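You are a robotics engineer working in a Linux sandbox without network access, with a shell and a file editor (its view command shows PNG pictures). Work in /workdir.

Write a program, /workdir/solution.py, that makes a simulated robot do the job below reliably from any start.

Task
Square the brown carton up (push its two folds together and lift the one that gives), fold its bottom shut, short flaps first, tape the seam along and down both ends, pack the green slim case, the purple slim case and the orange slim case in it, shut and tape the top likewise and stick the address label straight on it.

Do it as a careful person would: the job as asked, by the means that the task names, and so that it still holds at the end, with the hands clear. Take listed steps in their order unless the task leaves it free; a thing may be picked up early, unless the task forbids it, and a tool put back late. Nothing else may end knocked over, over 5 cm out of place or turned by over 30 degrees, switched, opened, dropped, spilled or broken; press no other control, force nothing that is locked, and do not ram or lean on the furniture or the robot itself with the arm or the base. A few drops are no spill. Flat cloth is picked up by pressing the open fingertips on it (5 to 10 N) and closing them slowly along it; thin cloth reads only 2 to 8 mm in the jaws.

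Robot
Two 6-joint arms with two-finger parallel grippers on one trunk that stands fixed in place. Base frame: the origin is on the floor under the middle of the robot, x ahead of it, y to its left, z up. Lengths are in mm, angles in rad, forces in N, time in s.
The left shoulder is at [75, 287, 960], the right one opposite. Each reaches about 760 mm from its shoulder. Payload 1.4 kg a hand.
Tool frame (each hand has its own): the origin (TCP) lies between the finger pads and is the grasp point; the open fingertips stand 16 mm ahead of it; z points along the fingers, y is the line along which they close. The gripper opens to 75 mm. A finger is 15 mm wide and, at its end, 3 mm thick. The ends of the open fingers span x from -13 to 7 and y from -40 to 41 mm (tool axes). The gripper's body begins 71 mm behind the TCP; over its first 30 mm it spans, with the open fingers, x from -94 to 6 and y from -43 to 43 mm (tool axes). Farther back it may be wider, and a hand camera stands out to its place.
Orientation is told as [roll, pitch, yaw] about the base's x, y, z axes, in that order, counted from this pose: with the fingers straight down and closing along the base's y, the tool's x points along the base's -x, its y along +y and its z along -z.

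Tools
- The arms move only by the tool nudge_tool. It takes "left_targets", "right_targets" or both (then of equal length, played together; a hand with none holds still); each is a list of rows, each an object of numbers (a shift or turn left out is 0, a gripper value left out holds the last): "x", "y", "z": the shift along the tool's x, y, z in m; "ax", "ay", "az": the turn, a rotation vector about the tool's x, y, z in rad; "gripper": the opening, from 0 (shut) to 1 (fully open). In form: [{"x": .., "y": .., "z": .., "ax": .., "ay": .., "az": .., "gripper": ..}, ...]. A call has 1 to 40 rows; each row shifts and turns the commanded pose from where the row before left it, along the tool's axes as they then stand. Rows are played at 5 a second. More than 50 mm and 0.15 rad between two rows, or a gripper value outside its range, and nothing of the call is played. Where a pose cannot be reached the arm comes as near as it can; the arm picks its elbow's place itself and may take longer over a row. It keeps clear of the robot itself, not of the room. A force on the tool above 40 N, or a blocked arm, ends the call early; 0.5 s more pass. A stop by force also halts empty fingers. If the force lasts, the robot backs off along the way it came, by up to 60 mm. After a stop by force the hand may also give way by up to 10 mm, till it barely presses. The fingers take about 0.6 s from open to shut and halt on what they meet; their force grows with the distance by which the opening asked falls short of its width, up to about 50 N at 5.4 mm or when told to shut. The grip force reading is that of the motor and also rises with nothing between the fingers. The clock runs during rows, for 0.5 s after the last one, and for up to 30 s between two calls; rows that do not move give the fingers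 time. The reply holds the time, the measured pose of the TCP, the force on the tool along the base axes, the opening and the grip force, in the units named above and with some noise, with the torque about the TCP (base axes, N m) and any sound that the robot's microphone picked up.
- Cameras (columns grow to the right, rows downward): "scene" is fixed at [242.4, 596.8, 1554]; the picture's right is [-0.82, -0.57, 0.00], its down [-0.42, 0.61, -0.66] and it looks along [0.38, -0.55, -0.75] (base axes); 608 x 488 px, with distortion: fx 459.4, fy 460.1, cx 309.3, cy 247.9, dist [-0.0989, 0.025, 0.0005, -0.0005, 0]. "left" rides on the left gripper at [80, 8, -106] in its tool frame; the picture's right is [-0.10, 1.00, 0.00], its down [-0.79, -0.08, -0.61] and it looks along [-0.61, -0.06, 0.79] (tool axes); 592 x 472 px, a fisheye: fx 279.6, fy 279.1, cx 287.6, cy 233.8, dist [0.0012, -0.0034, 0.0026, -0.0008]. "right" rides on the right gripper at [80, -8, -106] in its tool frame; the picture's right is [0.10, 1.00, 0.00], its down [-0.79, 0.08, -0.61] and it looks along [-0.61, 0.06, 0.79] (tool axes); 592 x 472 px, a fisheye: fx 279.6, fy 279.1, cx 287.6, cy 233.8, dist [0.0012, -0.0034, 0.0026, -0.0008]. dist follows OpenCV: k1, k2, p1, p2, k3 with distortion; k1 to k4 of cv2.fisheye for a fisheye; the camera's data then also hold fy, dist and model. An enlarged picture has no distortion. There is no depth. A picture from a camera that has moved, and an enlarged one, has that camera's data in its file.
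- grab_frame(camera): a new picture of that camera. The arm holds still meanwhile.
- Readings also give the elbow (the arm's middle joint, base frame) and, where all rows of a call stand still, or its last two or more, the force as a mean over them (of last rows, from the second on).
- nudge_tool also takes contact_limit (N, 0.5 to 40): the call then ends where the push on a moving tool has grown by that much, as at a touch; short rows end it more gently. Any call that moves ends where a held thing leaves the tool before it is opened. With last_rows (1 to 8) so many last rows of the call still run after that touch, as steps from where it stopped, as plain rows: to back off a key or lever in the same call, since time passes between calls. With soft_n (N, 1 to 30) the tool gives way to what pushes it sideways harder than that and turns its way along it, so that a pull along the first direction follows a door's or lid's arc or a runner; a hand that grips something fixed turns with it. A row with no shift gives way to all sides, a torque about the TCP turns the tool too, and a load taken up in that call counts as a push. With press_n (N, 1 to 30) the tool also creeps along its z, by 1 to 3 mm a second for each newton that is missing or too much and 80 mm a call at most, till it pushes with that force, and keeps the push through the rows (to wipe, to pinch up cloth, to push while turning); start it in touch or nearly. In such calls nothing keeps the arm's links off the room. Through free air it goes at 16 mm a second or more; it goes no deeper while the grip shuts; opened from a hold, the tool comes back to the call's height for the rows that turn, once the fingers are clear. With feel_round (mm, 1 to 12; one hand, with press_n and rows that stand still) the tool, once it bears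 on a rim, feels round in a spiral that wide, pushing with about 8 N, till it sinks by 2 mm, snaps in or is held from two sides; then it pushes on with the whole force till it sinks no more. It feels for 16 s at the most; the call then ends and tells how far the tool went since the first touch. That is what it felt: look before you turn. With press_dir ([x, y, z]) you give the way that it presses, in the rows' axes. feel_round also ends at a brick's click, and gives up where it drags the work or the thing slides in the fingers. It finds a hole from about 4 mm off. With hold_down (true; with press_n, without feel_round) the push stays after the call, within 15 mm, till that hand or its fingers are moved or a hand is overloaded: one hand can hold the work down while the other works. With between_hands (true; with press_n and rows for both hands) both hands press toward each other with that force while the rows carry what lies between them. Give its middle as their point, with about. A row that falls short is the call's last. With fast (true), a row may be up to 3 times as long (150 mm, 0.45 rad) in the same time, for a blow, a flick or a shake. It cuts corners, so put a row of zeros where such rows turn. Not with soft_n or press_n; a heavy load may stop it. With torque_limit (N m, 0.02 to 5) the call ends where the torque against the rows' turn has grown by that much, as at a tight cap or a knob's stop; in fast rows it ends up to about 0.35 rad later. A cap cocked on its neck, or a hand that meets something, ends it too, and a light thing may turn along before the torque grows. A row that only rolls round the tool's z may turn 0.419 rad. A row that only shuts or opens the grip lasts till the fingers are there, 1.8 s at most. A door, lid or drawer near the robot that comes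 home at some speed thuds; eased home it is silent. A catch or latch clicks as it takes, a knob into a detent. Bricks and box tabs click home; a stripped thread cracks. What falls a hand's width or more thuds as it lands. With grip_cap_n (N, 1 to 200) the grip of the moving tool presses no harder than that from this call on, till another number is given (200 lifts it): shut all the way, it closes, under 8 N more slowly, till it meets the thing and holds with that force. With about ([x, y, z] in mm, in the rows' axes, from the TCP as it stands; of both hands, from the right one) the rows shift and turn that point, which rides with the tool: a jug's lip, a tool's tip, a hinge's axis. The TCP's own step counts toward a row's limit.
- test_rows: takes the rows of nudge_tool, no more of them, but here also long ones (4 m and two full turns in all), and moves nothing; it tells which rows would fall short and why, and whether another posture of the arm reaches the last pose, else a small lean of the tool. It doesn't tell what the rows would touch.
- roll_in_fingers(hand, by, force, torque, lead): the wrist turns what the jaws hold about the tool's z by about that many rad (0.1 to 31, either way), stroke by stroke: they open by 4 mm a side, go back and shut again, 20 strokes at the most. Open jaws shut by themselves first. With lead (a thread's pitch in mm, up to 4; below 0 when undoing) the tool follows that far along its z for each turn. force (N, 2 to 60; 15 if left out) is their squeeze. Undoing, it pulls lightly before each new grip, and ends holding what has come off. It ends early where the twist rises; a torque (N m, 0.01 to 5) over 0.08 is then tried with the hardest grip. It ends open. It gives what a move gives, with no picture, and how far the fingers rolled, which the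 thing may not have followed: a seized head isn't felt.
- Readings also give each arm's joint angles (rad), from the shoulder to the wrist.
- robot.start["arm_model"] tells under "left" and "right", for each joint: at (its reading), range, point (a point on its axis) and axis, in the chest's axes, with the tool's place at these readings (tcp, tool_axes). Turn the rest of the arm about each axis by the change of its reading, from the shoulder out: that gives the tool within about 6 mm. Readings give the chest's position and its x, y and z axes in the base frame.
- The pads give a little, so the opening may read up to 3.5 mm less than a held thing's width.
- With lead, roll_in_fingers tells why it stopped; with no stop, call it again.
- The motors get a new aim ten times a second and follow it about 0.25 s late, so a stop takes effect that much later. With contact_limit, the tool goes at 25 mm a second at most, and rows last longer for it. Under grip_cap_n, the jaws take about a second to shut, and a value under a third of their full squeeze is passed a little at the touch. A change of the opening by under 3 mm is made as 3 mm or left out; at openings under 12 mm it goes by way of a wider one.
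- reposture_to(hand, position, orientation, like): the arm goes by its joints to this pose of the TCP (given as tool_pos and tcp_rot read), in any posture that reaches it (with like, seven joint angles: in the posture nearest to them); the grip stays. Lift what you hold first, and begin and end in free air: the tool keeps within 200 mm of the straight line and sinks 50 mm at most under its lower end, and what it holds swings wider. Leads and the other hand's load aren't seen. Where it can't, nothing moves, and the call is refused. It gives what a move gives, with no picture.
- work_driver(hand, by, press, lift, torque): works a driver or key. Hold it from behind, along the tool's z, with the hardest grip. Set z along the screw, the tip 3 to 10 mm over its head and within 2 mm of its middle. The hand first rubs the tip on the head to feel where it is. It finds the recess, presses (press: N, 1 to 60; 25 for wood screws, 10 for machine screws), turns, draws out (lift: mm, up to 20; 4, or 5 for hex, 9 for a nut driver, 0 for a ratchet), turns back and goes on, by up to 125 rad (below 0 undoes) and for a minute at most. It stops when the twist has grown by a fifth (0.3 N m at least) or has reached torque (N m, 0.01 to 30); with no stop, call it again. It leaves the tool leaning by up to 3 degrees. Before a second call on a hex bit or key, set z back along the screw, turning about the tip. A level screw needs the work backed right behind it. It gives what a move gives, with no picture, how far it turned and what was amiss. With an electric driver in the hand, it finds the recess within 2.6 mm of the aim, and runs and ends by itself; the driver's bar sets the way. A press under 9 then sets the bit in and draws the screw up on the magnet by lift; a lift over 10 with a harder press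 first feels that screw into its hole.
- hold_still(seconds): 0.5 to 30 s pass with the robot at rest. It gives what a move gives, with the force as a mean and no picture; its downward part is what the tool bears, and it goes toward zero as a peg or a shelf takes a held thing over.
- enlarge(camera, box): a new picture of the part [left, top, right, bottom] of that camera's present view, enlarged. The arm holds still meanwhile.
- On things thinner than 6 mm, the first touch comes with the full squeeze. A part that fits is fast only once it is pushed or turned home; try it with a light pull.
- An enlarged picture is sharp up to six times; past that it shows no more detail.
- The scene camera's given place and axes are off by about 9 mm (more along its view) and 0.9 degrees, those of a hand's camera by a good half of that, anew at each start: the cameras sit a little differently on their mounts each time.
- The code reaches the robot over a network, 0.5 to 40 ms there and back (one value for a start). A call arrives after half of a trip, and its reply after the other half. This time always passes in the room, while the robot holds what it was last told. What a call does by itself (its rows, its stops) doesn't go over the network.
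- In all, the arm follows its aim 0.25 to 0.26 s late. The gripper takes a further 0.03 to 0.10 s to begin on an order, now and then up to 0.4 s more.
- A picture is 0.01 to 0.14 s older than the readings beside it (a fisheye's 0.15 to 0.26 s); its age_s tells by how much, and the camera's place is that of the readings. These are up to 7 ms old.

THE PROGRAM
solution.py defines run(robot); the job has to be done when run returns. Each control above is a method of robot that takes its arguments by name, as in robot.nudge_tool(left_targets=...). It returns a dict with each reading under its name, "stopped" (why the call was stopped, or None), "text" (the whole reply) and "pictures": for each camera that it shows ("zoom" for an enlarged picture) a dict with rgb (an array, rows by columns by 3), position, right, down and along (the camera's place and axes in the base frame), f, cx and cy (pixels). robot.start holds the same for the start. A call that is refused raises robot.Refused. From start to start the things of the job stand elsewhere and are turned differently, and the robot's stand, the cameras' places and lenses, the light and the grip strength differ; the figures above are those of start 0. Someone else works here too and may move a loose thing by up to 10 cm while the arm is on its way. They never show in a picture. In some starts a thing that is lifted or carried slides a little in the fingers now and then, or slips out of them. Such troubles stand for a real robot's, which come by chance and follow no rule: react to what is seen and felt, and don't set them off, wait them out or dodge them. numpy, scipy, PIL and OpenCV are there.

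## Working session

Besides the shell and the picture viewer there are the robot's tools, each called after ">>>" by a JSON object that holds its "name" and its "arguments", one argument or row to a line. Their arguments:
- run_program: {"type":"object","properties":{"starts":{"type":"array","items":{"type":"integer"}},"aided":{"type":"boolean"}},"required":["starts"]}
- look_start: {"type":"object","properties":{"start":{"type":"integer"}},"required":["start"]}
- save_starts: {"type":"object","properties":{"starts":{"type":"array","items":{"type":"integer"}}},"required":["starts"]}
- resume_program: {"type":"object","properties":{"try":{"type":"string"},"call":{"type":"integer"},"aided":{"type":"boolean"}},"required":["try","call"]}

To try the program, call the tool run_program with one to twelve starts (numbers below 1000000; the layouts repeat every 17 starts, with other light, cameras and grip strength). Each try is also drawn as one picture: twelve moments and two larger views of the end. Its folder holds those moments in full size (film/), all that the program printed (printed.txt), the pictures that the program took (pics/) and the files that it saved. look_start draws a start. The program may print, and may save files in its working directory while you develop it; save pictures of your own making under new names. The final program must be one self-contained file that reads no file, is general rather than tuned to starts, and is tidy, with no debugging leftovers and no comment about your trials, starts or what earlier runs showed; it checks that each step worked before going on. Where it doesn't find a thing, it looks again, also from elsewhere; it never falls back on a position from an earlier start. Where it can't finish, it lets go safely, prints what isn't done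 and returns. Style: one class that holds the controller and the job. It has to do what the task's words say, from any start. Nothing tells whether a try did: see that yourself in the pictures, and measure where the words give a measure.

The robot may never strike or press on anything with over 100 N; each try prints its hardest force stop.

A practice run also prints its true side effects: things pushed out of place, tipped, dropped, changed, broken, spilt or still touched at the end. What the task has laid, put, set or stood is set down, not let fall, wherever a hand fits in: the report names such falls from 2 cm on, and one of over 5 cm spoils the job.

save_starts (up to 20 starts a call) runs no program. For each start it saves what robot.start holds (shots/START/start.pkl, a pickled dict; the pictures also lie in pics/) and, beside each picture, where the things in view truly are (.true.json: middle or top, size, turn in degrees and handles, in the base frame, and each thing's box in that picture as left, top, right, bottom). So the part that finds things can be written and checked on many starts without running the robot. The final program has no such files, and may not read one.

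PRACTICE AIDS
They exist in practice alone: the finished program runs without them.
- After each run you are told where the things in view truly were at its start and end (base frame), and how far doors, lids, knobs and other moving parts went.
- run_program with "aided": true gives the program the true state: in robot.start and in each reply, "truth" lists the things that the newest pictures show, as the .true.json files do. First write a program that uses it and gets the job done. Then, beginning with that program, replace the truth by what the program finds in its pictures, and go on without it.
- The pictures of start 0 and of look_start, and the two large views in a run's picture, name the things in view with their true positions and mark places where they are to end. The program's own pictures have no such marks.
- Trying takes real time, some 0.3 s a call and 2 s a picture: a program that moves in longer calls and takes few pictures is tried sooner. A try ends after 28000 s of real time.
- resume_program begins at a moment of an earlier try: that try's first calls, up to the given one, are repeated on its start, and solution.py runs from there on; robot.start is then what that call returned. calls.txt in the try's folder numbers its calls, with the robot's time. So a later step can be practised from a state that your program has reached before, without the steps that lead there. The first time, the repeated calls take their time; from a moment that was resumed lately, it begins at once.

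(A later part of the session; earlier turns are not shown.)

>>> {"name": "run_program", "arguments": {
  "starts": [36,46,41,50,49,39,44,43,40,34],
  "aided": true
}}

```text
start 36: the program ran to its end; ended at 963 s after 710 calls; force stops 0; side effects: none; picture: runs/113_start36/film.png
truly, at the start (base frame, mm): brown carton middle [356.0, 221.0, 742.0], turned -66.0 degrees; green slim case middle [278.0, -229.0, 759.0], turned -87.0 degrees; brown carton inside top [316.0, 202.0, 828.0], turned -66.0 degrees; purple slim case middle [351.0, -175.0, 759.0], turned -90.0 degrees; orange slim case middle [428.0, -169.0, 759.0], turned 81.0 degrees; address label middle [542.0, -159.0, 815.0], turned -107.0 degrees; brown carton front bottom flap middle [271.0, 182.0, 742.0], turned to 0.0 degrees (shut 90.0, open 0.0); brown carton back bottom flap middle [340.0, 27.0, 752.0], turned to 0.0 degrees (shut 90.0, open 0.0); brown carton left bottom flap middle [264.0, 206.0, 749.0], turned to 0.0 degrees (shut 90.0, open 0.0); brown carton back wall middle [426.0, 66.0, 752.0], turned to 178.0 degrees (shut 90.0, open 0.0); brown carton left wall middle [346.0, 243.0, 749.0], turned to 2.0 degrees (shut 90.0, open 0.0); brown carton left top flap middle [428.0, 280.0, 749.0], turned to 0.0 degrees (shut 90.0, open 0.0); brown carton front top flap middle [442.0, 259.0, 742.0], turned to 0.0 degrees (shut 90.0, open 0.0); brown carton back top flap middle [512.0, 104.0, 752.0], turned to 0.0 degrees (shut 90.0, open 0.0); label feeder middle [566.0, -167.0, 777.0], turned -107.0 degrees; leaflet middle [690.0, 188.0, 873.0], turned -84.0 degrees
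truly, at the end (base frame, mm): brown carton middle [347.0, 130.0, 876.0], turned -157.0 degrees; green slim case middle [278.0, -229.0, 759.0], turned -87.0 degrees; brown carton inside top [381.0, 50.0, 921.0], turned -157.0 degrees; purple slim case middle [351.0, -175.0, 759.0], turned -90.0 degrees; orange slim case middle [428.0, -169.0, 759.0], turned 81.0 degrees; address label middle [542.0, -159.0, 815.0], turned -107.0 degrees; brown carton right wall middle [280.0, 6.0, 876.0], turned to 91.0 degrees (shut 90.0, open 0.0); brown carton right bottom flap middle [319.0, 24.0, 923.0], turned to 89.9 degrees (shut 90.0, open 0.0); brown carton back wall middle [419.0, -28.0, 876.0], turned to 89.0 degrees (shut 90.0, open 0.0); brown carton back bottom flap middle [401.0, 12.0, 927.0], turned to 90.2 degrees (shut 90.0, open 0.0); brown carton right top flap middle [281.0, 7.0, 787.0], turned to 1.1 degrees (shut 90.0, open 0.0); brown carton back top flap middle [418.0, -27.0, 783.0], turned to 1.2 degrees (shut 90.0, open 0.0); brown carton front bottom flap middle [364.0, 90.0, 927.0], turned to 90.2 degrees (shut 90.0, open 0.0); red tape gun middle [428.0, 496.0, 769.0], turned -2.0 degrees; brown carton left bottom flap middle [446.0, 77.0, 923.0], turned to 89.9 degrees (shut 90.0, open 0.0); label feeder middle [566.0, -167.0, 777.0], turned -107.0 degrees
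truly, parts that move: brown carton front bottom flap turns from 90 (shut) to 0 (open) degrees: 0 at the start, -5.7 to 90.3 on the way, 90.2 at the end; brown carton back bottom flap turns from 90 (shut) to 0 (open) degrees: 0 at the start, -5.3 to 90.3 on the way, 90.2 at the end; brown carton left bottom flap turns from 90 (shut) to 0 (open) degrees: 0 at the start, -0.4 to 116.4 on the way, 89.9 at the end; brown carton back wall turns from 90 (shut) to 0 (open) degrees: 178 at the start, 45 to 178 on the way, 89 at the end; brown carton left wall turns from 90 (shut) to 0 (open) degrees: 2 at the start, 2 to 135 on the way, 91 at the end; brown carton left top flap turns from 90 (shut) to 0 (open) degrees: 0 at the start, 0 to 0.1 on the way, 0.1 at the end; brown carton front top flap turns from 90 (shut) to 0 (open) degrees: 0 at the start, -3.2 to 3.6 on the way, 0.9 at the end; brown carton back top flap turns from 90 (shut) to 0 (open) degrees: 0 at the start, -1.4 to 9.5 on the way, 1.2 at the end
Trouble: the tape did not take.
Trouble: the top of the carton does not show.
Trouble: the top of the carton does not show.
Trouble: the top of the carton does not show.
Trouble: the top of the carton does not show.
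Not done: turning the carton over, packing the cases, shutting and taping the top, sticking the label on.

start 46: the program ran to its end; ended at 799 s after 501 calls; force stops 0; side effects: none; picture: runs/113_start46/film.png
truly, at the start (base frame, mm): brown carton middle [471.0, 208.0, 742.0], turned -73.0 degrees; green slim case middle [318.0, -255.0, 759.0], turned 87.0 degrees; brown carton inside top [428.0, 195.0, 828.0], turned -73.0 degrees; purple slim case middle [437.0, -316.0, 759.0], turned -121.0 degrees; orange slim case middle [492.0, -133.0, 759.0], turned 26.0 degrees; address label middle [651.0, -179.0, 815.0], turned -50.0 degrees; brown carton left bottom flap middle [378.0, 206.0, 749.0], turned to 0.0 degrees (shut 90.0, open 0.0); brown carton front bottom flap middle [381.0, 181.0, 742.0], turned to 0.0 degrees (shut 90.0, open 0.0); brown carton back bottom flap middle [431.0, 18.0, 752.0], turned to 0.0 degrees (shut 90.0, open 0.0); brown carton left wall middle [464.0, 232.0, 749.0], turned to 2.0 degrees (shut 90.0, open 0.0); brown carton right bottom flap middle [442.0, -5.0, 745.0], turned to -0.0 degrees (shut 90.0, open 0.0); brown carton back wall middle [520.0, 45.0, 752.0], turned to 178.0 degrees (shut 90.0, open 0.0); brown carton left top flap middle [550.0, 258.0, 749.0], turned to 0.0 degrees (shut 90.0, open 0.0); brown carton front top flap middle [561.0, 235.0, 742.0], turned to 0.0 degrees (shut 90.0, open 0.0); brown carton back top flap middle [610.0, 73.0, 752.0], turned to 0.0 degrees (shut 90.0, open 0.0)
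truly, at the end (base frame, mm): brown carton middle [369.0, 128.0, 876.0], turned -159.0 degrees; green slim case middle [318.0, -255.0, 759.0], turned 87.0 degrees; purple slim case middle [437.0, -316.0, 759.0], turned -121.0 degrees; orange slim case middle [492.0, -133.0, 759.0], turned 26.0 degrees; address label middle [651.0, -179.0, 815.0], turned -50.0 degrees; brown carton back bottom flap middle [418.0, -3.0, 955.0], turned to 49.9 degrees (shut 90.0, open 0.0); brown carton right wall middle [295.0, 7.0, 876.0], turned to 89.8 degrees (shut 90.0, open 0.0); brown carton right bottom flap middle [335.0, 23.0, 925.0], turned to 87.4 degrees (shut 90.0, open 0.0); brown carton back wall middle [430.0, -34.0, 876.0], turned to 90.2 degrees (shut 90.0, open 0.0); brown carton right top flap middle [295.0, 8.0, 786.0], turned to 1.0 degrees (shut 90.0, open 0.0); brown carton back top flap middle [428.0, -30.0, 783.0], turned to 5.8 degrees (shut 90.0, open 0.0); red tape gun middle [494.0, 497.0, 769.0], turned 21.0 degrees; brown carton front bottom flap middle [381.0, 96.0, 953.0], turned to 52.5 degrees (shut 90.0, open 0.0); brown carton left bottom flap middle [463.0, 71.0, 925.0], turned to 87.6 degrees (shut 90.0, open 0.0); brown carton front top flap middle [369.0, 127.0, 783.0], turned to 1.7 degrees (shut 90.0, open 0.0); brown carton left wall middle [504.0, 86.0, 876.0], turned to 89.8 degrees (shut 90.0, open 0.0)
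truly, parts that move: brown carton left bottom flap turns from 90 (shut) to 0 (open) degrees: 0 at the start, -0.5 to 112.8 on the way, 87.6 at the end; brown carton front bottom flap turns from 90 (shut) to 0 (open) degrees: 0 at the start, -6.5 to 90.3 on the way, 52.5 at the end; brown carton back bottom flap turns from 90 (shut) to 0 (open) degrees: 0 at the start, -5.9 to 90.3 on the way, 49.9 at the end; brown carton left wall turns from 90 (shut) to 0 (open) degrees: 2 at the start, 2 to 133.4 on the way, 89.8 at the end; brown carton right bottom flap turns from 90 (shut) to 0 (open) degrees: -0 at the start, -0.3 to 116.7 on the way, 87.4 at the end; brown carton back wall turns from 90 (shut) to 0 (open) degrees: 178 at the start, 46.6 to 178 on the way, 90.2 at the end; brown carton left top flap turns from 90 (shut) to 0 (open) degrees: 0 at the start, 0 to 0.1 on the way, 0.1 at the end; brown carton front top flap turns from 90 (shut) to 0 (open) degrees: 0 at the start, -3.1 to 6.6 on the way, 1.7 at the end
Trouble: the arms were stopped: stopped in row 11 (left hand): the arm was blocked; the commanded pose is now the measured one.
Trouble in letting go: the arms were stopped: stopped in row 6 (left hand): the arm was blocked; the commanded pose is now the measured one.
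Trouble in letting go: the arms were stopped: stopped in row 6 (left hand): the arm was blocked; the commanded pose is now the measured one.
Trouble in letting go: the arms were stopped: stopped in row 6 (left hand): the arm was blocked; the commanded pose is now the measured one.
Trouble: the arms were stopped: stopped in row 18 (left hand): the arm was blocked; the commanded pose is now the measured one.
Trouble in letting go: the arms were stopped: stopped in row 6 (left hand): the arm was blocked; the commanded pose is now the measured one.
Trouble in letting go: the arms were stopped: stopped in row 6 (left hand): the arm was blocked; the commanded pose is now the measured one.
Trouble in letting go: the arms were stopped: stopped in row 6 (left hand): the arm was blocked; the commanded pose is now the measured one.
Trouble: the arms were stopped: stopped in row 18 (left hand): the arm was blocked; the commanded pose is now the measured one.
Trouble: the arms were stopped: stopped in row 11 (left hand): the arm was blocked; the commanded pose is now the measured one.
Trouble in letting go: the arms were stopped: stopped in row 6 (left hand): the arm was blocked; the commanded pose is now the measured one.
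Trouble in letting go: the arms were stopped: stopped in row 6 (left hand): the arm was blocked; the commanded pose is now the measured one.
Not done: shutting and taping the bottom, turning the carton over, packing the cases, shutting and taping the top, sticking the label on.

start 41: the program ran to its end; ended at 1365 s after 976 calls; force stops 0; side effects: none; picture: runs/113_start41/film.png
truly, at the start (base frame, mm): brown carton middle [429.0, 213.0, 742.0], turned -95.0 degrees; green slim case middle [267.0, -225.0, 759.0], turned -90.0 degrees; brown carton inside top [385.0, 217.0, 828.0], turned -95.0 degrees; purple slim case middle [351.0, -225.0, 759.0], turned -90.0 degrees; orange slim case middle [435.0, -225.0, 759.0], turned -90.0 degrees; address label middle [555.0, -230.0, 815.0], turned -90.0 degrees; brown carton back bottom flap middle [320.0, 53.0, 752.0], turned to 0.0 degrees (shut 90.0, open 0.0); brown carton front bottom flap middle [336.0, 222.0, 742.0], turned to 0.0 degrees (shut 90.0, open 0.0); brown carton right bottom flap middle [322.0, 28.0, 745.0], turned to -0.0 degrees (shut 90.0, open 0.0); brown carton left bottom flap middle [342.0, 247.0, 749.0], turned to 0.0 degrees (shut 90.0, open 0.0); brown carton back wall middle [413.0, 44.0, 752.0], turned to 178.0 degrees (shut 90.0, open 0.0); brown carton left wall middle [432.0, 238.0, 749.0], turned to 2.0 degrees (shut 90.0, open 0.0); brown carton back top flap middle [507.0, 35.0, 752.0], turned to 0.0 degrees (shut 90.0, open 0.0); brown carton front top flap middle [523.0, 204.0, 742.0], turned to 0.0 degrees (shut 90.0, open 0.0); brown carton left top flap middle [521.0, 230.0, 749.0], turned to 0.0 degrees (shut 90.0, open 0.0); label feeder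 middle [581.0, -230.0, 777.0], turned -90.0 degrees
truly, at the end (base frame, mm): brown carton middle [351.0, 139.0, 792.0], turned 24.0 degrees; address label middle [380.0, 99.0, 845.0], turned -63.0 degrees; red tape gun middle [410.0, 435.0, 769.0], turned 12.0 degrees; brown carton left top flap middle [324.0, 32.0, 839.0], turned to 89.9 degrees (shut 90.0, open 0.0); brown carton back top flap middle [405.0, 20.0, 843.0], turned to 90.1 degrees (shut 90.0, open 0.0); brown carton left wall middle [284.0, 15.0, 792.0], turned to 89.4 degrees (shut 90.0, open 0.0); brown carton back wall middle [422.0, -20.0, 792.0], turned to 90.6 degrees (shut 90.0, open 0.0); label feeder middle [581.0, -230.0, 777.0], turned -90.0 degrees; brown carton front top flap middle [368.0, 99.0, 843.0], turned to 90.2 degrees (shut 90.0, open 0.0); brown carton right top flap middle [450.0, 87.0, 839.0], turned to 89.9 degrees (shut 90.0, open 0.0)
truly, parts that move: brown carton back bottom flap turns from 90 (shut) to 0 (open) degrees: 0 at the start, -6.6 to 90.3 on the way, 90.1 at the end; brown carton front bottom flap turns from 90 (shut) to 0 (open) degrees: 0 at the start, -6.5 to 90.3 on the way, 90 at the end; brown carton right bottom flap turns from 90 (shut) to 0 (open) degrees: -0 at the start, -0.5 to 123.2 on the way, 89.9 at the end; brown carton left bottom flap turns from 90 (shut) to 0 (open) degrees: 0 at the start, -0.6 to 113.3 on the way, 89.7 at the end; brown carton back wall turns from 90 (shut) to 0 (open) degrees: 178 at the start, 45 to 178 on the way, 90.6 at the end; brown carton left wall turns from 90 (shut) to 0 (open) degrees: 2 at the start, 2 to 135 on the way, 89.4 at the end; brown carton back top flap turns from 90 (shut) to 0 (open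) degrees: 0 at the start, -5.7 to 90.3 on the way, 90.1 at the end; brown carton front top flap turns from 90 (shut) to 0 (open) degrees: 0 at the start, -6.7 to 90.3 on the way, 90.2 at the end
Trouble: a thing kept moving.
Trouble: a thing kept moving.
The carton is packed, taped and labelled.

start 50: the program ran to its end; ended at 1373 s after 973 calls; force stops 0; side effects: none; picture: runs/113_start50/film.png
truly, at the start (base frame, mm): brown carton middle [485.0, 185.0, 742.0], turned -90.0 degrees; green slim case middle [367.0, -225.0, 759.0], turned -90.0 degrees; brown carton inside top [440.0, 185.0, 828.0], turned -90.0 degrees; purple slim case middle [451.0, -225.0, 759.0], turned -90.0 degrees; orange slim case middle [535.0, -225.0, 759.0], turned -90.0 degrees; address label middle [655.0, -230.0, 815.0], turned -90.0 degrees; brown carton back bottom flap middle [391.0, 15.0, 752.0], turned to 0.0 degrees (shut 90.0, open 0.0); brown carton right bottom flap middle [395.0, -10.0, 745.0], turned to -0.0 degrees (shut 90.0, open 0.0); brown carton front bottom flap middle [391.0, 185.0, 742.0], turned to 0.0 degrees (shut 90.0, open 0.0); brown carton left bottom flap middle [395.0, 210.0, 749.0], turned to 0.0 degrees (shut 90.0, open 0.0); brown carton right wall middle [485.0, -10.0, 745.0], turned to 2.0 degrees (shut 90.0, open 0.0); brown carton back wall middle [485.0, 15.0, 752.0], turned to 178.0 degrees (shut 90.0, open 0.0); brown carton left wall middle [485.0, 210.0, 749.0], turned to 2.0 degrees (shut 90.0, open 0.0); brown carton back top flap middle [579.0, 15.0, 752.0], turned to 0.0 degrees (shut 90.0, open 0.0); label feeder middle [681.0, -230.0, 777.0], turned -90.0 degrees; brown carton front top flap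 middle [579.0, 185.0, 742.0], turned to 0.0 degrees (shut 90.0, open 0.0)
truly, at the end (base frame, mm): brown carton middle [391.0, 118.0, 792.0], turned 29.0 degrees; address label middle [407.0, 79.0, 845.0], turned -62.0 degrees; brown carton left top flap middle [373.0, 9.0, 839.0], turned to 89.9 degrees (shut 90.0, open 0.0); brown carton left wall middle [335.0, -12.0, 792.0], turned to 89.9 degrees (shut 90.0, open 0.0); brown carton back top flap middle [454.0, 3.0, 843.0], turned to 90.1 degrees (shut 90.0, open 0.0); brown carton back wall middle [474.0, -35.0, 792.0], turned to 90.1 degrees (shut 90.0, open 0.0); red tape gun middle [521.0, 437.0, 769.0], turned 12.0 degrees; brown carton front top flap middle [412.0, 80.0, 843.0], turned to 90.2 degrees (shut 90.0, open 0.0)
truly, parts that move: brown carton back bottom flap turns from 90 (shut) to 0 (open) degrees: 0 at the start, -6.5 to 90.3 on the way, 90 at the end; brown carton right bottom flap turns from 90 (shut) to 0 (open) degrees: -0 at the start, -0.3 to 123.4 on the way, 89.7 at the end; brown carton front bottom flap turns from 90 (shut) to 0 (open) degrees: 0 at the start, -5.9 to 90.3 on the way, 90 at the end; brown carton left bottom flap turns from 90 (shut) to 0 (open) degrees: 0 at the start, -1 to 115.4 on the way, 89.7 at the end; brown carton right wall turns from 90 (shut) to 0 (open) degrees: 2 at the start, 2 to 135 on the way, 89.9 at the end; brown carton back wall turns from 90 (shut) to 0 (open) degrees: 178 at the start, 45 to 178 on the way, 90.1 at the end; brown carton left wall turns from 90 (shut) to 0 (open) degrees: 2 at the start, 2 to 135 on the way, 89.9 at the end; brown carton back top flap turns from 90 (shut) to 0 (open) degrees: 0 at the start, -6.9 to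 90.3 on the way, 90.1 at the end
The carton is packed, taped and labelled.

start 49: the program ran to its end; ended at 834 s after 612 calls; force stops 0; side effects: none; picture: runs/113_start49/film.png
truly, at the start (base frame, mm): brown carton middle [447.0, 240.0, 742.0], turned -103.0 degrees; green slim case middle [306.0, -162.0, 759.0], turned -98.0 degrees; brown carton inside top [404.0, 250.0, 828.0], turned -103.0 degrees; purple slim case middle [440.0, -188.0, 759.0], turned -172.0 degrees; orange slim case middle [641.0, 48.0, 759.0], turned -72.0 degrees; address label middle [625.0, -177.0, 815.0], turned -114.0 degrees; brown carton back bottom flap middle [319.0, 95.0, 752.0], turned to 0.0 degrees (shut 90.0, open 0.0); brown carton right bottom flap middle [317.0, 69.0, 745.0], turned to -0.0 degrees (shut 90.0, open 0.0); brown carton back wall middle [410.0, 74.0, 752.0], turned to 178.0 degrees (shut 90.0, open 0.0); brown carton right wall middle [405.0, 50.0, 745.0], turned to 2.0 degrees (shut 90.0, open 0.0); brown carton front bottom flap middle [356.0, 261.0, 742.0], turned to 0.0 degrees (shut 90.0, open 0.0); brown carton left bottom flap middle [365.0, 284.0, 749.0], turned to 0.0 degrees (shut 90.0, open 0.0); brown carton left wall middle [453.0, 265.0, 749.0], turned to 2.0 degrees (shut 90.0, open 0.0); brown carton back top flap middle [502.0, 54.0, 752.0], turned to 0.0 degrees (shut 90.0, open 0.0); brown carton right top flap middle [493.0, 30.0, 745.0], turned to -0.0 degrees (shut 90.0, open 0.0); brown carton front top flap middle [539.0, 220.0, 742.0], turned to 0.0 degrees (shut 90.0, open 0.0)
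truly, at the end (base frame, mm): brown carton middle [389.0, 115.0, 792.0], turned -4.0 degrees; green slim case middle [306.0, -162.0, 759.0], turned -98.0 degrees; purple slim case middle [440.0, -188.0, 759.0], turned -172.0 degrees; orange slim case middle [641.0, 48.0, 759.0], turned -72.0 degrees; address label middle [625.0, -177.0, 815.0], turned -114.0 degrees; brown carton back top flap middle [376.0, -58.0, 886.0], turned to 1.2 degrees (shut 90.0, open 0.0); brown carton left top flap middle [271.0, 37.0, 882.0], turned to 0.0 degrees (shut 90.0, open 0.0); brown carton back wall middle [376.0, -59.0, 792.0], turned to 90.2 degrees (shut 90.0, open 0.0); brown carton left wall middle [271.0, 37.0, 792.0], turned to 89.8 degrees (shut 90.0, open 0.0); brown carton right top flap middle [493.0, 19.0, 882.0], turned to 1.1 degrees (shut 90.0, open 0.0); brown carton left bottom flap middle [314.0, 33.0, 746.0], turned to 89.8 degrees (shut 90.0, open 0.0); brown carton front top flap middle [389.0, 114.0, 886.0], turned to 0.7 degrees (shut 90.0, open 0.0); red tape gun middle [503.0, 497.0, 769.0], turned 20.0 degrees; brown carton right wall middle [494.0, 19.0, 792.0], turned to 89.8 degrees (shut 90.0, open 0.0)
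truly, parts that move: brown carton back bottom flap turns from 90 (shut) to 0 (open) degrees: 0 at the start, -5.4 to 90.3 on the way, 90.1 at the end; brown carton right bottom flap turns from 90 (shut) to 0 (open) degrees: -0 at the start, -0.4 to 123.5 on the way, 89.8 at the end; brown carton back wall turns from 90 (shut) to 0 (open) degrees: 178 at the start, 45.2 to 178 on the way, 90.2 at the end; brown carton right wall turns from 90 (shut) to 0 (open) degrees: 2 at the start, 2 to 134.8 on the way, 89.8 at the end; brown carton front bottom flap turns from 90 (shut) to 0 (open) degrees: 0 at the start, -5.7 to 90.3 on the way, 90.1 at the end; brown carton left bottom flap turns from 90 (shut) to 0 (open) degrees: 0 at the start, -1.3 to 115.8 on the way, 89.8 at the end; brown carton left wall turns from 90 (shut) to 0 (open) degrees: 2 at the start, 2 to 134.8 on the way, 89.8 at the end; brown carton back top flap turns from 90 (shut) to 0 (open) degrees: 0 at the start, -0.7 to 7.2 on the way, 1.2 at the end
Trouble: the top of the carton does not show.
Trouble: the top of the carton does not show.
Trouble: the top of the carton does not show.
Trouble: the top of the carton does not show.
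Not done: turning the carton over, packing the cases, shutting and taping the top, sticking the label on.

start 39: the program ran to its end; ended at 1437 s after 1044 calls; force stops 0; side effects: none; picture: runs/113_start39/film.png
truly, at the start (base frame, mm): brown carton middle [489.0, 241.0, 742.0], turned -98.0 degrees; green slim case middle [329.0, -151.0, 759.0], turned -91.0 degrees; brown carton inside top [445.0, 247.0, 828.0], turned -98.0 degrees; purple slim case middle [409.0, -195.0, 759.0], turned -92.0 degrees; orange slim case middle [487.0, -153.0, 759.0], turned -88.0 degrees; address label middle [595.0, -196.0, 815.0], turned -56.0 degrees; brown carton front bottom flap middle [396.0, 254.0, 742.0], turned to 0.0 degrees (shut 90.0, open 0.0); brown carton left bottom flap middle [403.0, 278.0, 749.0], turned to 0.0 degrees (shut 90.0, open 0.0); brown carton back bottom flap middle [373.0, 85.0, 752.0], turned to 0.0 degrees (shut 90.0, open 0.0); brown carton left wall middle [492.0, 266.0, 749.0], turned to 2.0 degrees (shut 90.0, open 0.0); brown carton right bottom flap middle [374.0, 60.0, 745.0], turned to -0.0 degrees (shut 90.0, open 0.0); brown carton back wall middle [466.0, 73.0, 752.0], turned to 178.0 degrees (shut 90.0, open 0.0); brown carton left top flap middle [581.0, 255.0, 749.0], turned to 0.0 degrees (shut 90.0, open 0.0); brown carton front top flap middle [582.0, 229.0, 742.0], turned to 0.0 degrees (shut 90.0, open 0.0); brown carton back top flap middle [559.0, 61.0, 752.0], turned to 0.0 degrees (shut 90.0, open 0.0); red tape gun middle [491.0, 510.0, 769.0], turned 16.0 degrees
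truly, at the end (base frame, mm): brown carton middle [360.0, 143.0, 792.0], turned 24.0 degrees; address label middle [384.0, 95.0, 845.0], turned -66.0 degrees; brown carton left top flap middle [332.0, 36.0, 839.0], turned to 89.9 degrees (shut 90.0, open 0.0); brown carton left wall middle [293.0, 19.0, 792.0], turned to 89.5 degrees (shut 90.0, open 0.0); brown carton back top flap middle [413.0, 24.0, 843.0], turned to 90.1 degrees (shut 90.0, open 0.0); brown carton back wall middle [430.0, -16.0, 792.0], turned to 90.5 degrees (shut 90.0, open 0.0); red tape gun middle [488.0, 512.0, 769.0], turned 18.0 degrees; brown carton front top flap middle [377.0, 103.0, 843.0], turned to 90.2 degrees (shut 90.0, open 0.0); label feeder middle [616.0, -181.0, 777.0], turned -56.0 degrees; brown carton right top flap middle [458.0, 91.0, 839.0], turned to 89.9 degrees (shut 90.0, open 0.0)
truly, parts that move: brown carton front bottom flap turns from 90 (shut) to 0 (open) degrees: 0 at the start, -5.6 to 90.3 on the way, 90 at the end; brown carton left bottom flap turns from 90 (shut) to 0 (open) degrees: 0 at the start, -0.1 to 114.1 on the way, 89.7 at the end; brown carton back bottom flap turns from 90 (shut) to 0 (open) degrees: 0 at the start, -6 to 90.3 on the way, 90 at the end; brown carton left wall turns from 90 (shut) to 0 (open) degrees: 2 at the start, 2 to 132.5 on the way, 89.5 at the end; brown carton right bottom flap turns from 90 (shut) to 0 (open) degrees: -0 at the start, -0.5 to 122.5 on the way, 89.8 at the end; brown carton back wall turns from 90 (shut) to 0 (open) degrees: 178 at the start, 47.5 to 178 on the way, 90.5 at the end; brown carton left top flap turns from 90 (shut) to 0 (open) degrees: 0 at the start, -0.9 to 121.9 on the way,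 89.9 at the end; brown carton front top flap turns from 90 (shut) to 0 (open) degrees: 0 at the start, -6.5 to 90.3 on the way, 90.2 at the end
Trouble: the arms were stopped: stopped in row 7 (right hand): the held thing left the tool; the commanded pose is now the measured one.
The carton is packed, taped and labelled.

start 44: the program ran to its end; ended at 1531 s after 1080 calls; force stops 0; side effects: none; picture: runs/113_start44/film.png
truly, at the start (base frame, mm): green slim case middle [377.0, -252.0, 759.0], turned 94.0 degrees; brown carton inside top [463.0, 184.0, 828.0], turned -113.0 degrees; purple slim case middle [458.0, -203.0, 759.0], turned -85.0 degrees; orange slim case middle [538.0, -222.0, 759.0], turned -88.0 degrees; address label middle [625.0, -260.0, 815.0], turned -83.0 degrees; brown carton back bottom flap middle [352.0, 47.0, 752.0], turned to 0.0 degrees (shut 90.0, open 0.0); brown carton right bottom flap middle [346.0, 22.0, 745.0], turned to -0.0 degrees (shut 90.0, open 0.0); brown carton front bottom flap middle [418.0, 203.0, 742.0], turned to 0.0 degrees (shut 90.0, open 0.0); brown carton left bottom flap middle [431.0, 225.0, 749.0], turned to 0.0 degrees (shut 90.0, open 0.0); brown carton back wall middle [439.0, 11.0, 752.0], turned to 178.0 degrees (shut 90.0, open 0.0); brown carton right wall middle [429.0, -13.0, 745.0], turned to 2.0 degrees (shut 90.0, open 0.0); brown carton left wall middle [514.0, 190.0, 749.0], turned to 2.0 degrees (shut 90.0, open 0.0); brown carton back top flap middle [525.0, -26.0, 752.0], turned to 0.0 degrees (shut 90.0, open 0.0); brown carton front top flap middle [591.0, 131.0, 742.0], turned to 0.0 degrees (shut 90.0, open 0.0); brown carton left top flap middle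 [597.0, 156.0, 749.0], turned to 0.0 degrees (shut 90.0, open 0.0); label feeder middle [651.0, -257.0, 777.0], turned -83.0 degrees
truly, at the end (base frame, mm): brown carton middle [340.0, 142.0, 792.0], turned 29.0 degrees; address label middle [363.0, 117.0, 845.0], turned -59.0 degrees; brown carton left top flap middle [321.0, 32.0, 839.0], turned to 89.9 degrees (shut 90.0, open 0.0); brown carton left wall middle [283.0, 12.0, 792.0], turned to 90.0 degrees (shut 90.0, open 0.0); brown carton back top flap middle [402.0, 27.0, 843.0], turned to 90.1 degrees (shut 90.0, open 0.0); brown carton back wall middle [423.0, -11.0, 792.0], turned to 90.0 degrees (shut 90.0, open 0.0); brown carton front top flap middle [361.0, 104.0, 843.0], turned to 90.1 degrees (shut 90.0, open 0.0)
truly, parts that move: brown carton back bottom flap turns from 90 (shut) to 0 (open) degrees: 0 at the start, -6.4 to 90.3 on the way, 90 at the end; brown carton right bottom flap turns from 90 (shut) to 0 (open) degrees: -0 at the start, -0 to 121.9 on the way, 89.7 at the end; brown carton front bottom flap turns from 90 (shut) to 0 (open) degrees: 0 at the start, -5.9 to 90.3 on the way, 90 at the end; brown carton left bottom flap turns from 90 (shut) to 0 (open) degrees: 0 at the start, -0.5 to 116.2 on the way, 89.7 at the end; brown carton back wall turns from 90 (shut) to 0 (open) degrees: 178 at the start, 45 to 178 on the way, 90 at the end; brown carton right wall turns from 90 (shut) to 0 (open) degrees: 2 at the start, 2 to 135 on the way, 90 at the end; brown carton left wall turns from 90 (shut) to 0 (open) degrees: 2 at the start, 2 to 135 on the way, 90 at the end; brown carton back top flap turns from 90 (shut) to 0 (open) degrees: 0 at the start, -6.4 to 90.3 on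 the way, 90.1 at the end
The carton is packed, taped and labelled.

start 43: the program ran to its end; ended at 1560 s after 1135 calls; force stops 0; side effects: none; picture: runs/113_start43/film.png
truly, at the start (base frame, mm): brown carton middle [520.0, 156.0, 742.0], turned -117.0 degrees; green slim case middle [353.0, -253.0, 759.0], turned -96.0 degrees; brown carton inside top [480.0, 176.0, 828.0], turned -117.0 degrees; purple slim case middle [445.0, -263.0, 759.0], turned -79.0 degrees; orange slim case middle [582.0, -227.0, 759.0], turned -90.0 degrees; address label middle [727.0, -215.0, 815.0], turned -111.0 degrees; brown carton back bottom flap middle [358.0, 48.0, 752.0], turned to 0.0 degrees (shut 90.0, open 0.0); brown carton right bottom flap middle [350.0, 24.0, 745.0], turned to -0.0 degrees (shut 90.0, open 0.0); brown carton back wall middle [441.0, 5.0, 752.0], turned to 178.0 degrees (shut 90.0, open 0.0); brown carton front bottom flap middle [436.0, 199.0, 742.0], turned to 0.0 degrees (shut 90.0, open 0.0); brown carton right wall middle [429.0, -17.0, 745.0], turned to 2.0 degrees (shut 90.0, open 0.0); brown carton left bottom flap middle [451.0, 220.0, 749.0], turned to 0.0 degrees (shut 90.0, open 0.0); brown carton left wall middle [531.0, 178.0, 749.0], turned to 2.0 degrees (shut 90.0, open 0.0); brown carton right top flap middle [509.0, -59.0, 745.0], turned to -0.0 degrees (shut 90.0, open 0.0); brown carton back top flap middle [524.0, -38.0, 752.0], turned to 0.0 degrees (shut 90.0, open 0.0); brown carton front top flap middle [603.0, 113.0, 742.0], turned to 0.0 degrees (shut 90.0, open 0.0)
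truly, at the end (base frame, mm): brown carton middle [354.0, 139.0, 792.0], turned 26.0 degrees; address label middle [379.0, 95.0, 845.0], turned -63.0 degrees; brown carton left top flap middle [332.0, 31.0, 839.0], turned to 89.9 degrees (shut 90.0, open 0.0); brown carton left wall middle [293.0, 12.0, 792.0], turned to 89.6 degrees (shut 90.0, open 0.0); brown carton back top flap middle [413.0, 23.0, 843.0], turned to 90.1 degrees (shut 90.0, open 0.0); brown carton back wall middle [432.0, -16.0, 792.0], turned to 90.4 degrees (shut 90.0, open 0.0); brown carton front top flap middle [374.0, 100.0, 843.0], turned to 90.2 degrees (shut 90.0, open 0.0); brown carton right top flap middle [455.0, 92.0, 839.0], turned to 89.9 degrees (shut 90.0, open 0.0)
truly, parts that move: brown carton back bottom flap turns from 90 (shut) to 0 (open) degrees: 0 at the start, -6.9 to 90.3 on the way, 90 at the end; brown carton right bottom flap turns from 90 (shut) to 0 (open) degrees: -0 at the start, -0 to 124.2 on the way, 89.7 at the end; brown carton back wall turns from 90 (shut) to 0 (open) degrees: 178 at the start, 45 to 178 on the way, 90.4 at the end; brown carton front bottom flap turns from 90 (shut) to 0 (open) degrees: 0 at the start, -6 to 90.3 on the way, 90 at the end; brown carton right wall turns from 90 (shut) to 0 (open) degrees: 2 at the start, 2 to 135 on the way, 89.6 at the end; brown carton left bottom flap turns from 90 (shut) to 0 (open) degrees: 0 at the start, -1 to 115.5 on the way, 89.7 at the end; brown carton left wall turns from 90 (shut) to 0 (open) degrees: 2 at the start, 2 to 135 on the way, 89.6 at the end; brown carton right top flap turns from 90 (shut) to 0 (open) degrees: -0 at the start, -4 to 115.5 on the way, 89.9 at the end
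Trouble: the hand did not get down round the handle of the tape gun.
Trouble: the orange case lies out of reach.
Trouble: the orange case lies out of reach.
Trouble: the label is not in the fingers.
The carton is packed, taped and labelled.

start 40: the program ran to its end; ended at 841 s after 632 calls; force stops 0; side effects: none; picture: runs/113_start40/film.png
truly, at the start (base frame, mm): brown carton middle [514.0, 188.0, 742.0], turned -97.0 degrees; green slim case middle [299.0, -258.0, 759.0], turned -104.0 degrees; brown carton inside top [470.0, 194.0, 828.0], turned -97.0 degrees; purple slim case middle [405.0, -214.0, 759.0], turned -85.0 degrees; orange slim case middle [536.0, -206.0, 759.0], turned -105.0 degrees; address label middle [666.0, -165.0, 815.0], turned -115.0 degrees; brown carton back bottom flap middle [400.0, 31.0, 752.0], turned to 0.0 degrees (shut 90.0, open 0.0); brown carton right bottom flap middle [401.0, 6.0, 745.0], turned to -0.0 degrees (shut 90.0, open 0.0); brown carton front bottom flap middle [421.0, 200.0, 742.0], turned to 0.0 degrees (shut 90.0, open 0.0); brown carton left bottom flap middle [428.0, 224.0, 749.0], turned to 0.0 degrees (shut 90.0, open 0.0); brown carton back wall middle [493.0, 20.0, 752.0], turned to 178.0 degrees (shut 90.0, open 0.0); brown carton left wall middle [517.0, 213.0, 749.0], turned to 2.0 degrees (shut 90.0, open 0.0); brown carton back top flap middle [586.0, 8.0, 752.0], turned to 0.0 degrees (shut 90.0, open 0.0); brown carton front top flap middle [607.0, 177.0, 742.0], turned to 0.0 degrees (shut 90.0, open 0.0); brown carton left top flap middle [606.0, 202.0, 749.0], turned to 0.0 degrees (shut 90.0, open 0.0); label feeder middle [689.0, -176.0, 777.0], turned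 -115.0 degrees
truly, at the end (base frame, mm): brown carton middle [390.0, 105.0, 792.0], turned 1.0 degrees; green slim case middle [299.0, -258.0, 759.0], turned -104.0 degrees; purple slim case middle [405.0, -214.0, 759.0], turned -85.0 degrees; orange slim case middle [536.0, -206.0, 759.0], turned -105.0 degrees; address label middle [666.0, -165.0, 815.0], turned -115.0 degrees; brown carton back top flap middle [392.0, -68.0, 886.0], turned to 1.1 degrees (shut 90.0, open 0.0); brown carton left top flap middle [279.0, 16.0, 882.0], turned to 0.0 degrees (shut 90.0, open 0.0); brown carton back wall middle [392.0, -69.0, 792.0], turned to 90.3 degrees (shut 90.0, open 0.0); brown carton left wall middle [279.0, 16.0, 792.0], turned to 89.7 degrees (shut 90.0, open 0.0); red tape gun middle [442.0, 499.0, 769.0], turned 24.0 degrees; brown carton right top flap middle [502.0, 19.0, 882.0], turned to 1.1 degrees (shut 90.0, open 0.0); brown carton left bottom flap middle [322.0, 17.0, 746.0], turned to 89.9 degrees (shut 90.0, open 0.0); brown carton front top flap middle [390.0, 104.0, 886.0], turned to 0.9 degrees (shut 90.0, open 0.0); brown carton right wall middle [503.0, 19.0, 792.0], turned to 89.7 degrees (shut 90.0, open 0.0)
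truly, parts that move: brown carton back bottom flap turns from 90 (shut) to 0 (open) degrees: 0 at the start, -6.3 to 90.3 on the way, 90.2 at the end; brown carton right bottom flap turns from 90 (shut) to 0 (open) degrees: -0 at the start, -0.6 to 120.7 on the way, 89.9 at the end; brown carton front bottom flap turns from 90 (shut) to 0 (open) degrees: 0 at the start, -6.4 to 90.3 on the way, 90.2 at the end; brown carton left bottom flap turns from 90 (shut) to 0 (open) degrees: 0 at the start, -0.1 to 113.7 on the way, 89.9 at the end; brown carton back wall turns from 90 (shut) to 0 (open) degrees: 178 at the start, 45 to 178 on the way, 90.3 at the end; brown carton left wall turns from 90 (shut) to 0 (open) degrees: 2 at the start, 2 to 135 on the way, 89.7 at the end; brown carton back top flap turns from 90 (shut) to 0 (open) degrees: 0 at the start, -0.8 to 8.3 on the way, 1.1 at the end; brown carton front top flap turns from 90 (shut) to 0 (open) degrees: 0 at the start, -2 to 5.2 on the way, 0.9 at the end
Trouble: the top of the carton does not show.
Trouble: the top of the carton does not show.
Trouble: the top of the carton does not show.
Trouble: the top of the carton does not show.
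Not done: turning the carton over, packing the cases, shutting and taping the top, sticking the label on.

start 34: the program ran to its end; ended at 1313 s after 927 calls; force stops 0; side effects: none; picture: runs/113_start34/film.png
truly, at the start (base frame, mm): brown carton middle [535.0, 235.0, 742.0], turned -90.0 degrees; green slim case middle [399.0, -202.0, 759.0], turned -61.0 degrees; brown carton inside top [490.0, 235.0, 828.0], turned -90.0 degrees; purple slim case middle [501.0, -175.0, 759.0], turned -90.0 degrees; orange slim case middle [604.0, -195.0, 759.0], turned 71.0 degrees; address label middle [705.0, -180.0, 815.0], turned -90.0 degrees; brown carton back bottom flap middle [441.0, 65.0, 752.0], turned to 0.0 degrees (shut 90.0, open 0.0); brown carton front bottom flap middle [441.0, 235.0, 742.0], turned to 0.0 degrees (shut 90.0, open 0.0); brown carton left bottom flap middle [445.0, 260.0, 749.0], turned to 0.0 degrees (shut 90.0, open 0.0); brown carton back wall middle [535.0, 65.0, 752.0], turned to 178.0 degrees (shut 90.0, open 0.0); brown carton left wall middle [535.0, 260.0, 749.0], turned to 2.0 degrees (shut 90.0, open 0.0); brown carton back top flap middle [629.0, 65.0, 752.0], turned to 0.0 degrees (shut 90.0, open 0.0); brown carton left top flap middle [625.0, 260.0, 749.0], turned to 0.0 degrees (shut 90.0, open 0.0); brown carton front top flap middle [629.0, 235.0, 742.0], turned to 0.0 degrees (shut 90.0, open 0.0)
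truly, at the end (base frame, mm): brown carton middle [397.0, 145.0, 792.0], turned 30.0 degrees; address label middle [420.0, 107.0, 845.0], turned -61.0 degrees; brown carton left top flap middle [379.0, 35.0, 839.0], turned to 89.9 degrees (shut 90.0, open 0.0); brown carton left wall middle [341.0, 14.0, 792.0], turned to 90.5 degrees (shut 90.0, open 0.0); brown carton back top flap middle [460.0, 31.0, 843.0], turned to 90.0 degrees (shut 90.0, open 0.0); brown carton back wall middle [481.0, -7.0, 792.0], turned to 89.5 degrees (shut 90.0, open 0.0); brown carton front top flap middle [418.0, 107.0, 843.0], turned to 90.1 degrees (shut 90.0, open 0.0)
truly, parts that move: brown carton back bottom flap turns from 90 (shut) to 0 (open) degrees: 0 at the start, -6.2 to 90.3 on the way, 90 at the end; brown carton front bottom flap turns from 90 (shut) to 0 (open) degrees: 0 at the start, -5.9 to 90.3 on the way, 90 at the end; brown carton left bottom flap turns from 90 (shut) to 0 (open) degrees: 0 at the start, -0.7 to 113 on the way, 89.7 at the end; brown carton back wall turns from 90 (shut) to 0 (open) degrees: 178 at the start, 45 to 178 on the way, 89.5 at the end; brown carton left wall turns from 90 (shut) to 0 (open) degrees: 2 at the start, 2 to 135 on the way, 90.5 at the end; brown carton back top flap turns from 90 (shut) to 0 (open) degrees: 0 at the start, -5.9 to 90.3 on the way, 90 at the end; brown carton left top flap turns from 90 (shut) to 0 (open) degrees: 0 at the start, -2.8 to 119.7 on the way, 89.9 at the end; brown carton front top flap turns from 90 (shut) to 0 (open) degrees: 0 at the start, -6.2 to 90.3 on the way, 90.1 at the end
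The carton is packed, taped and labelled.
```

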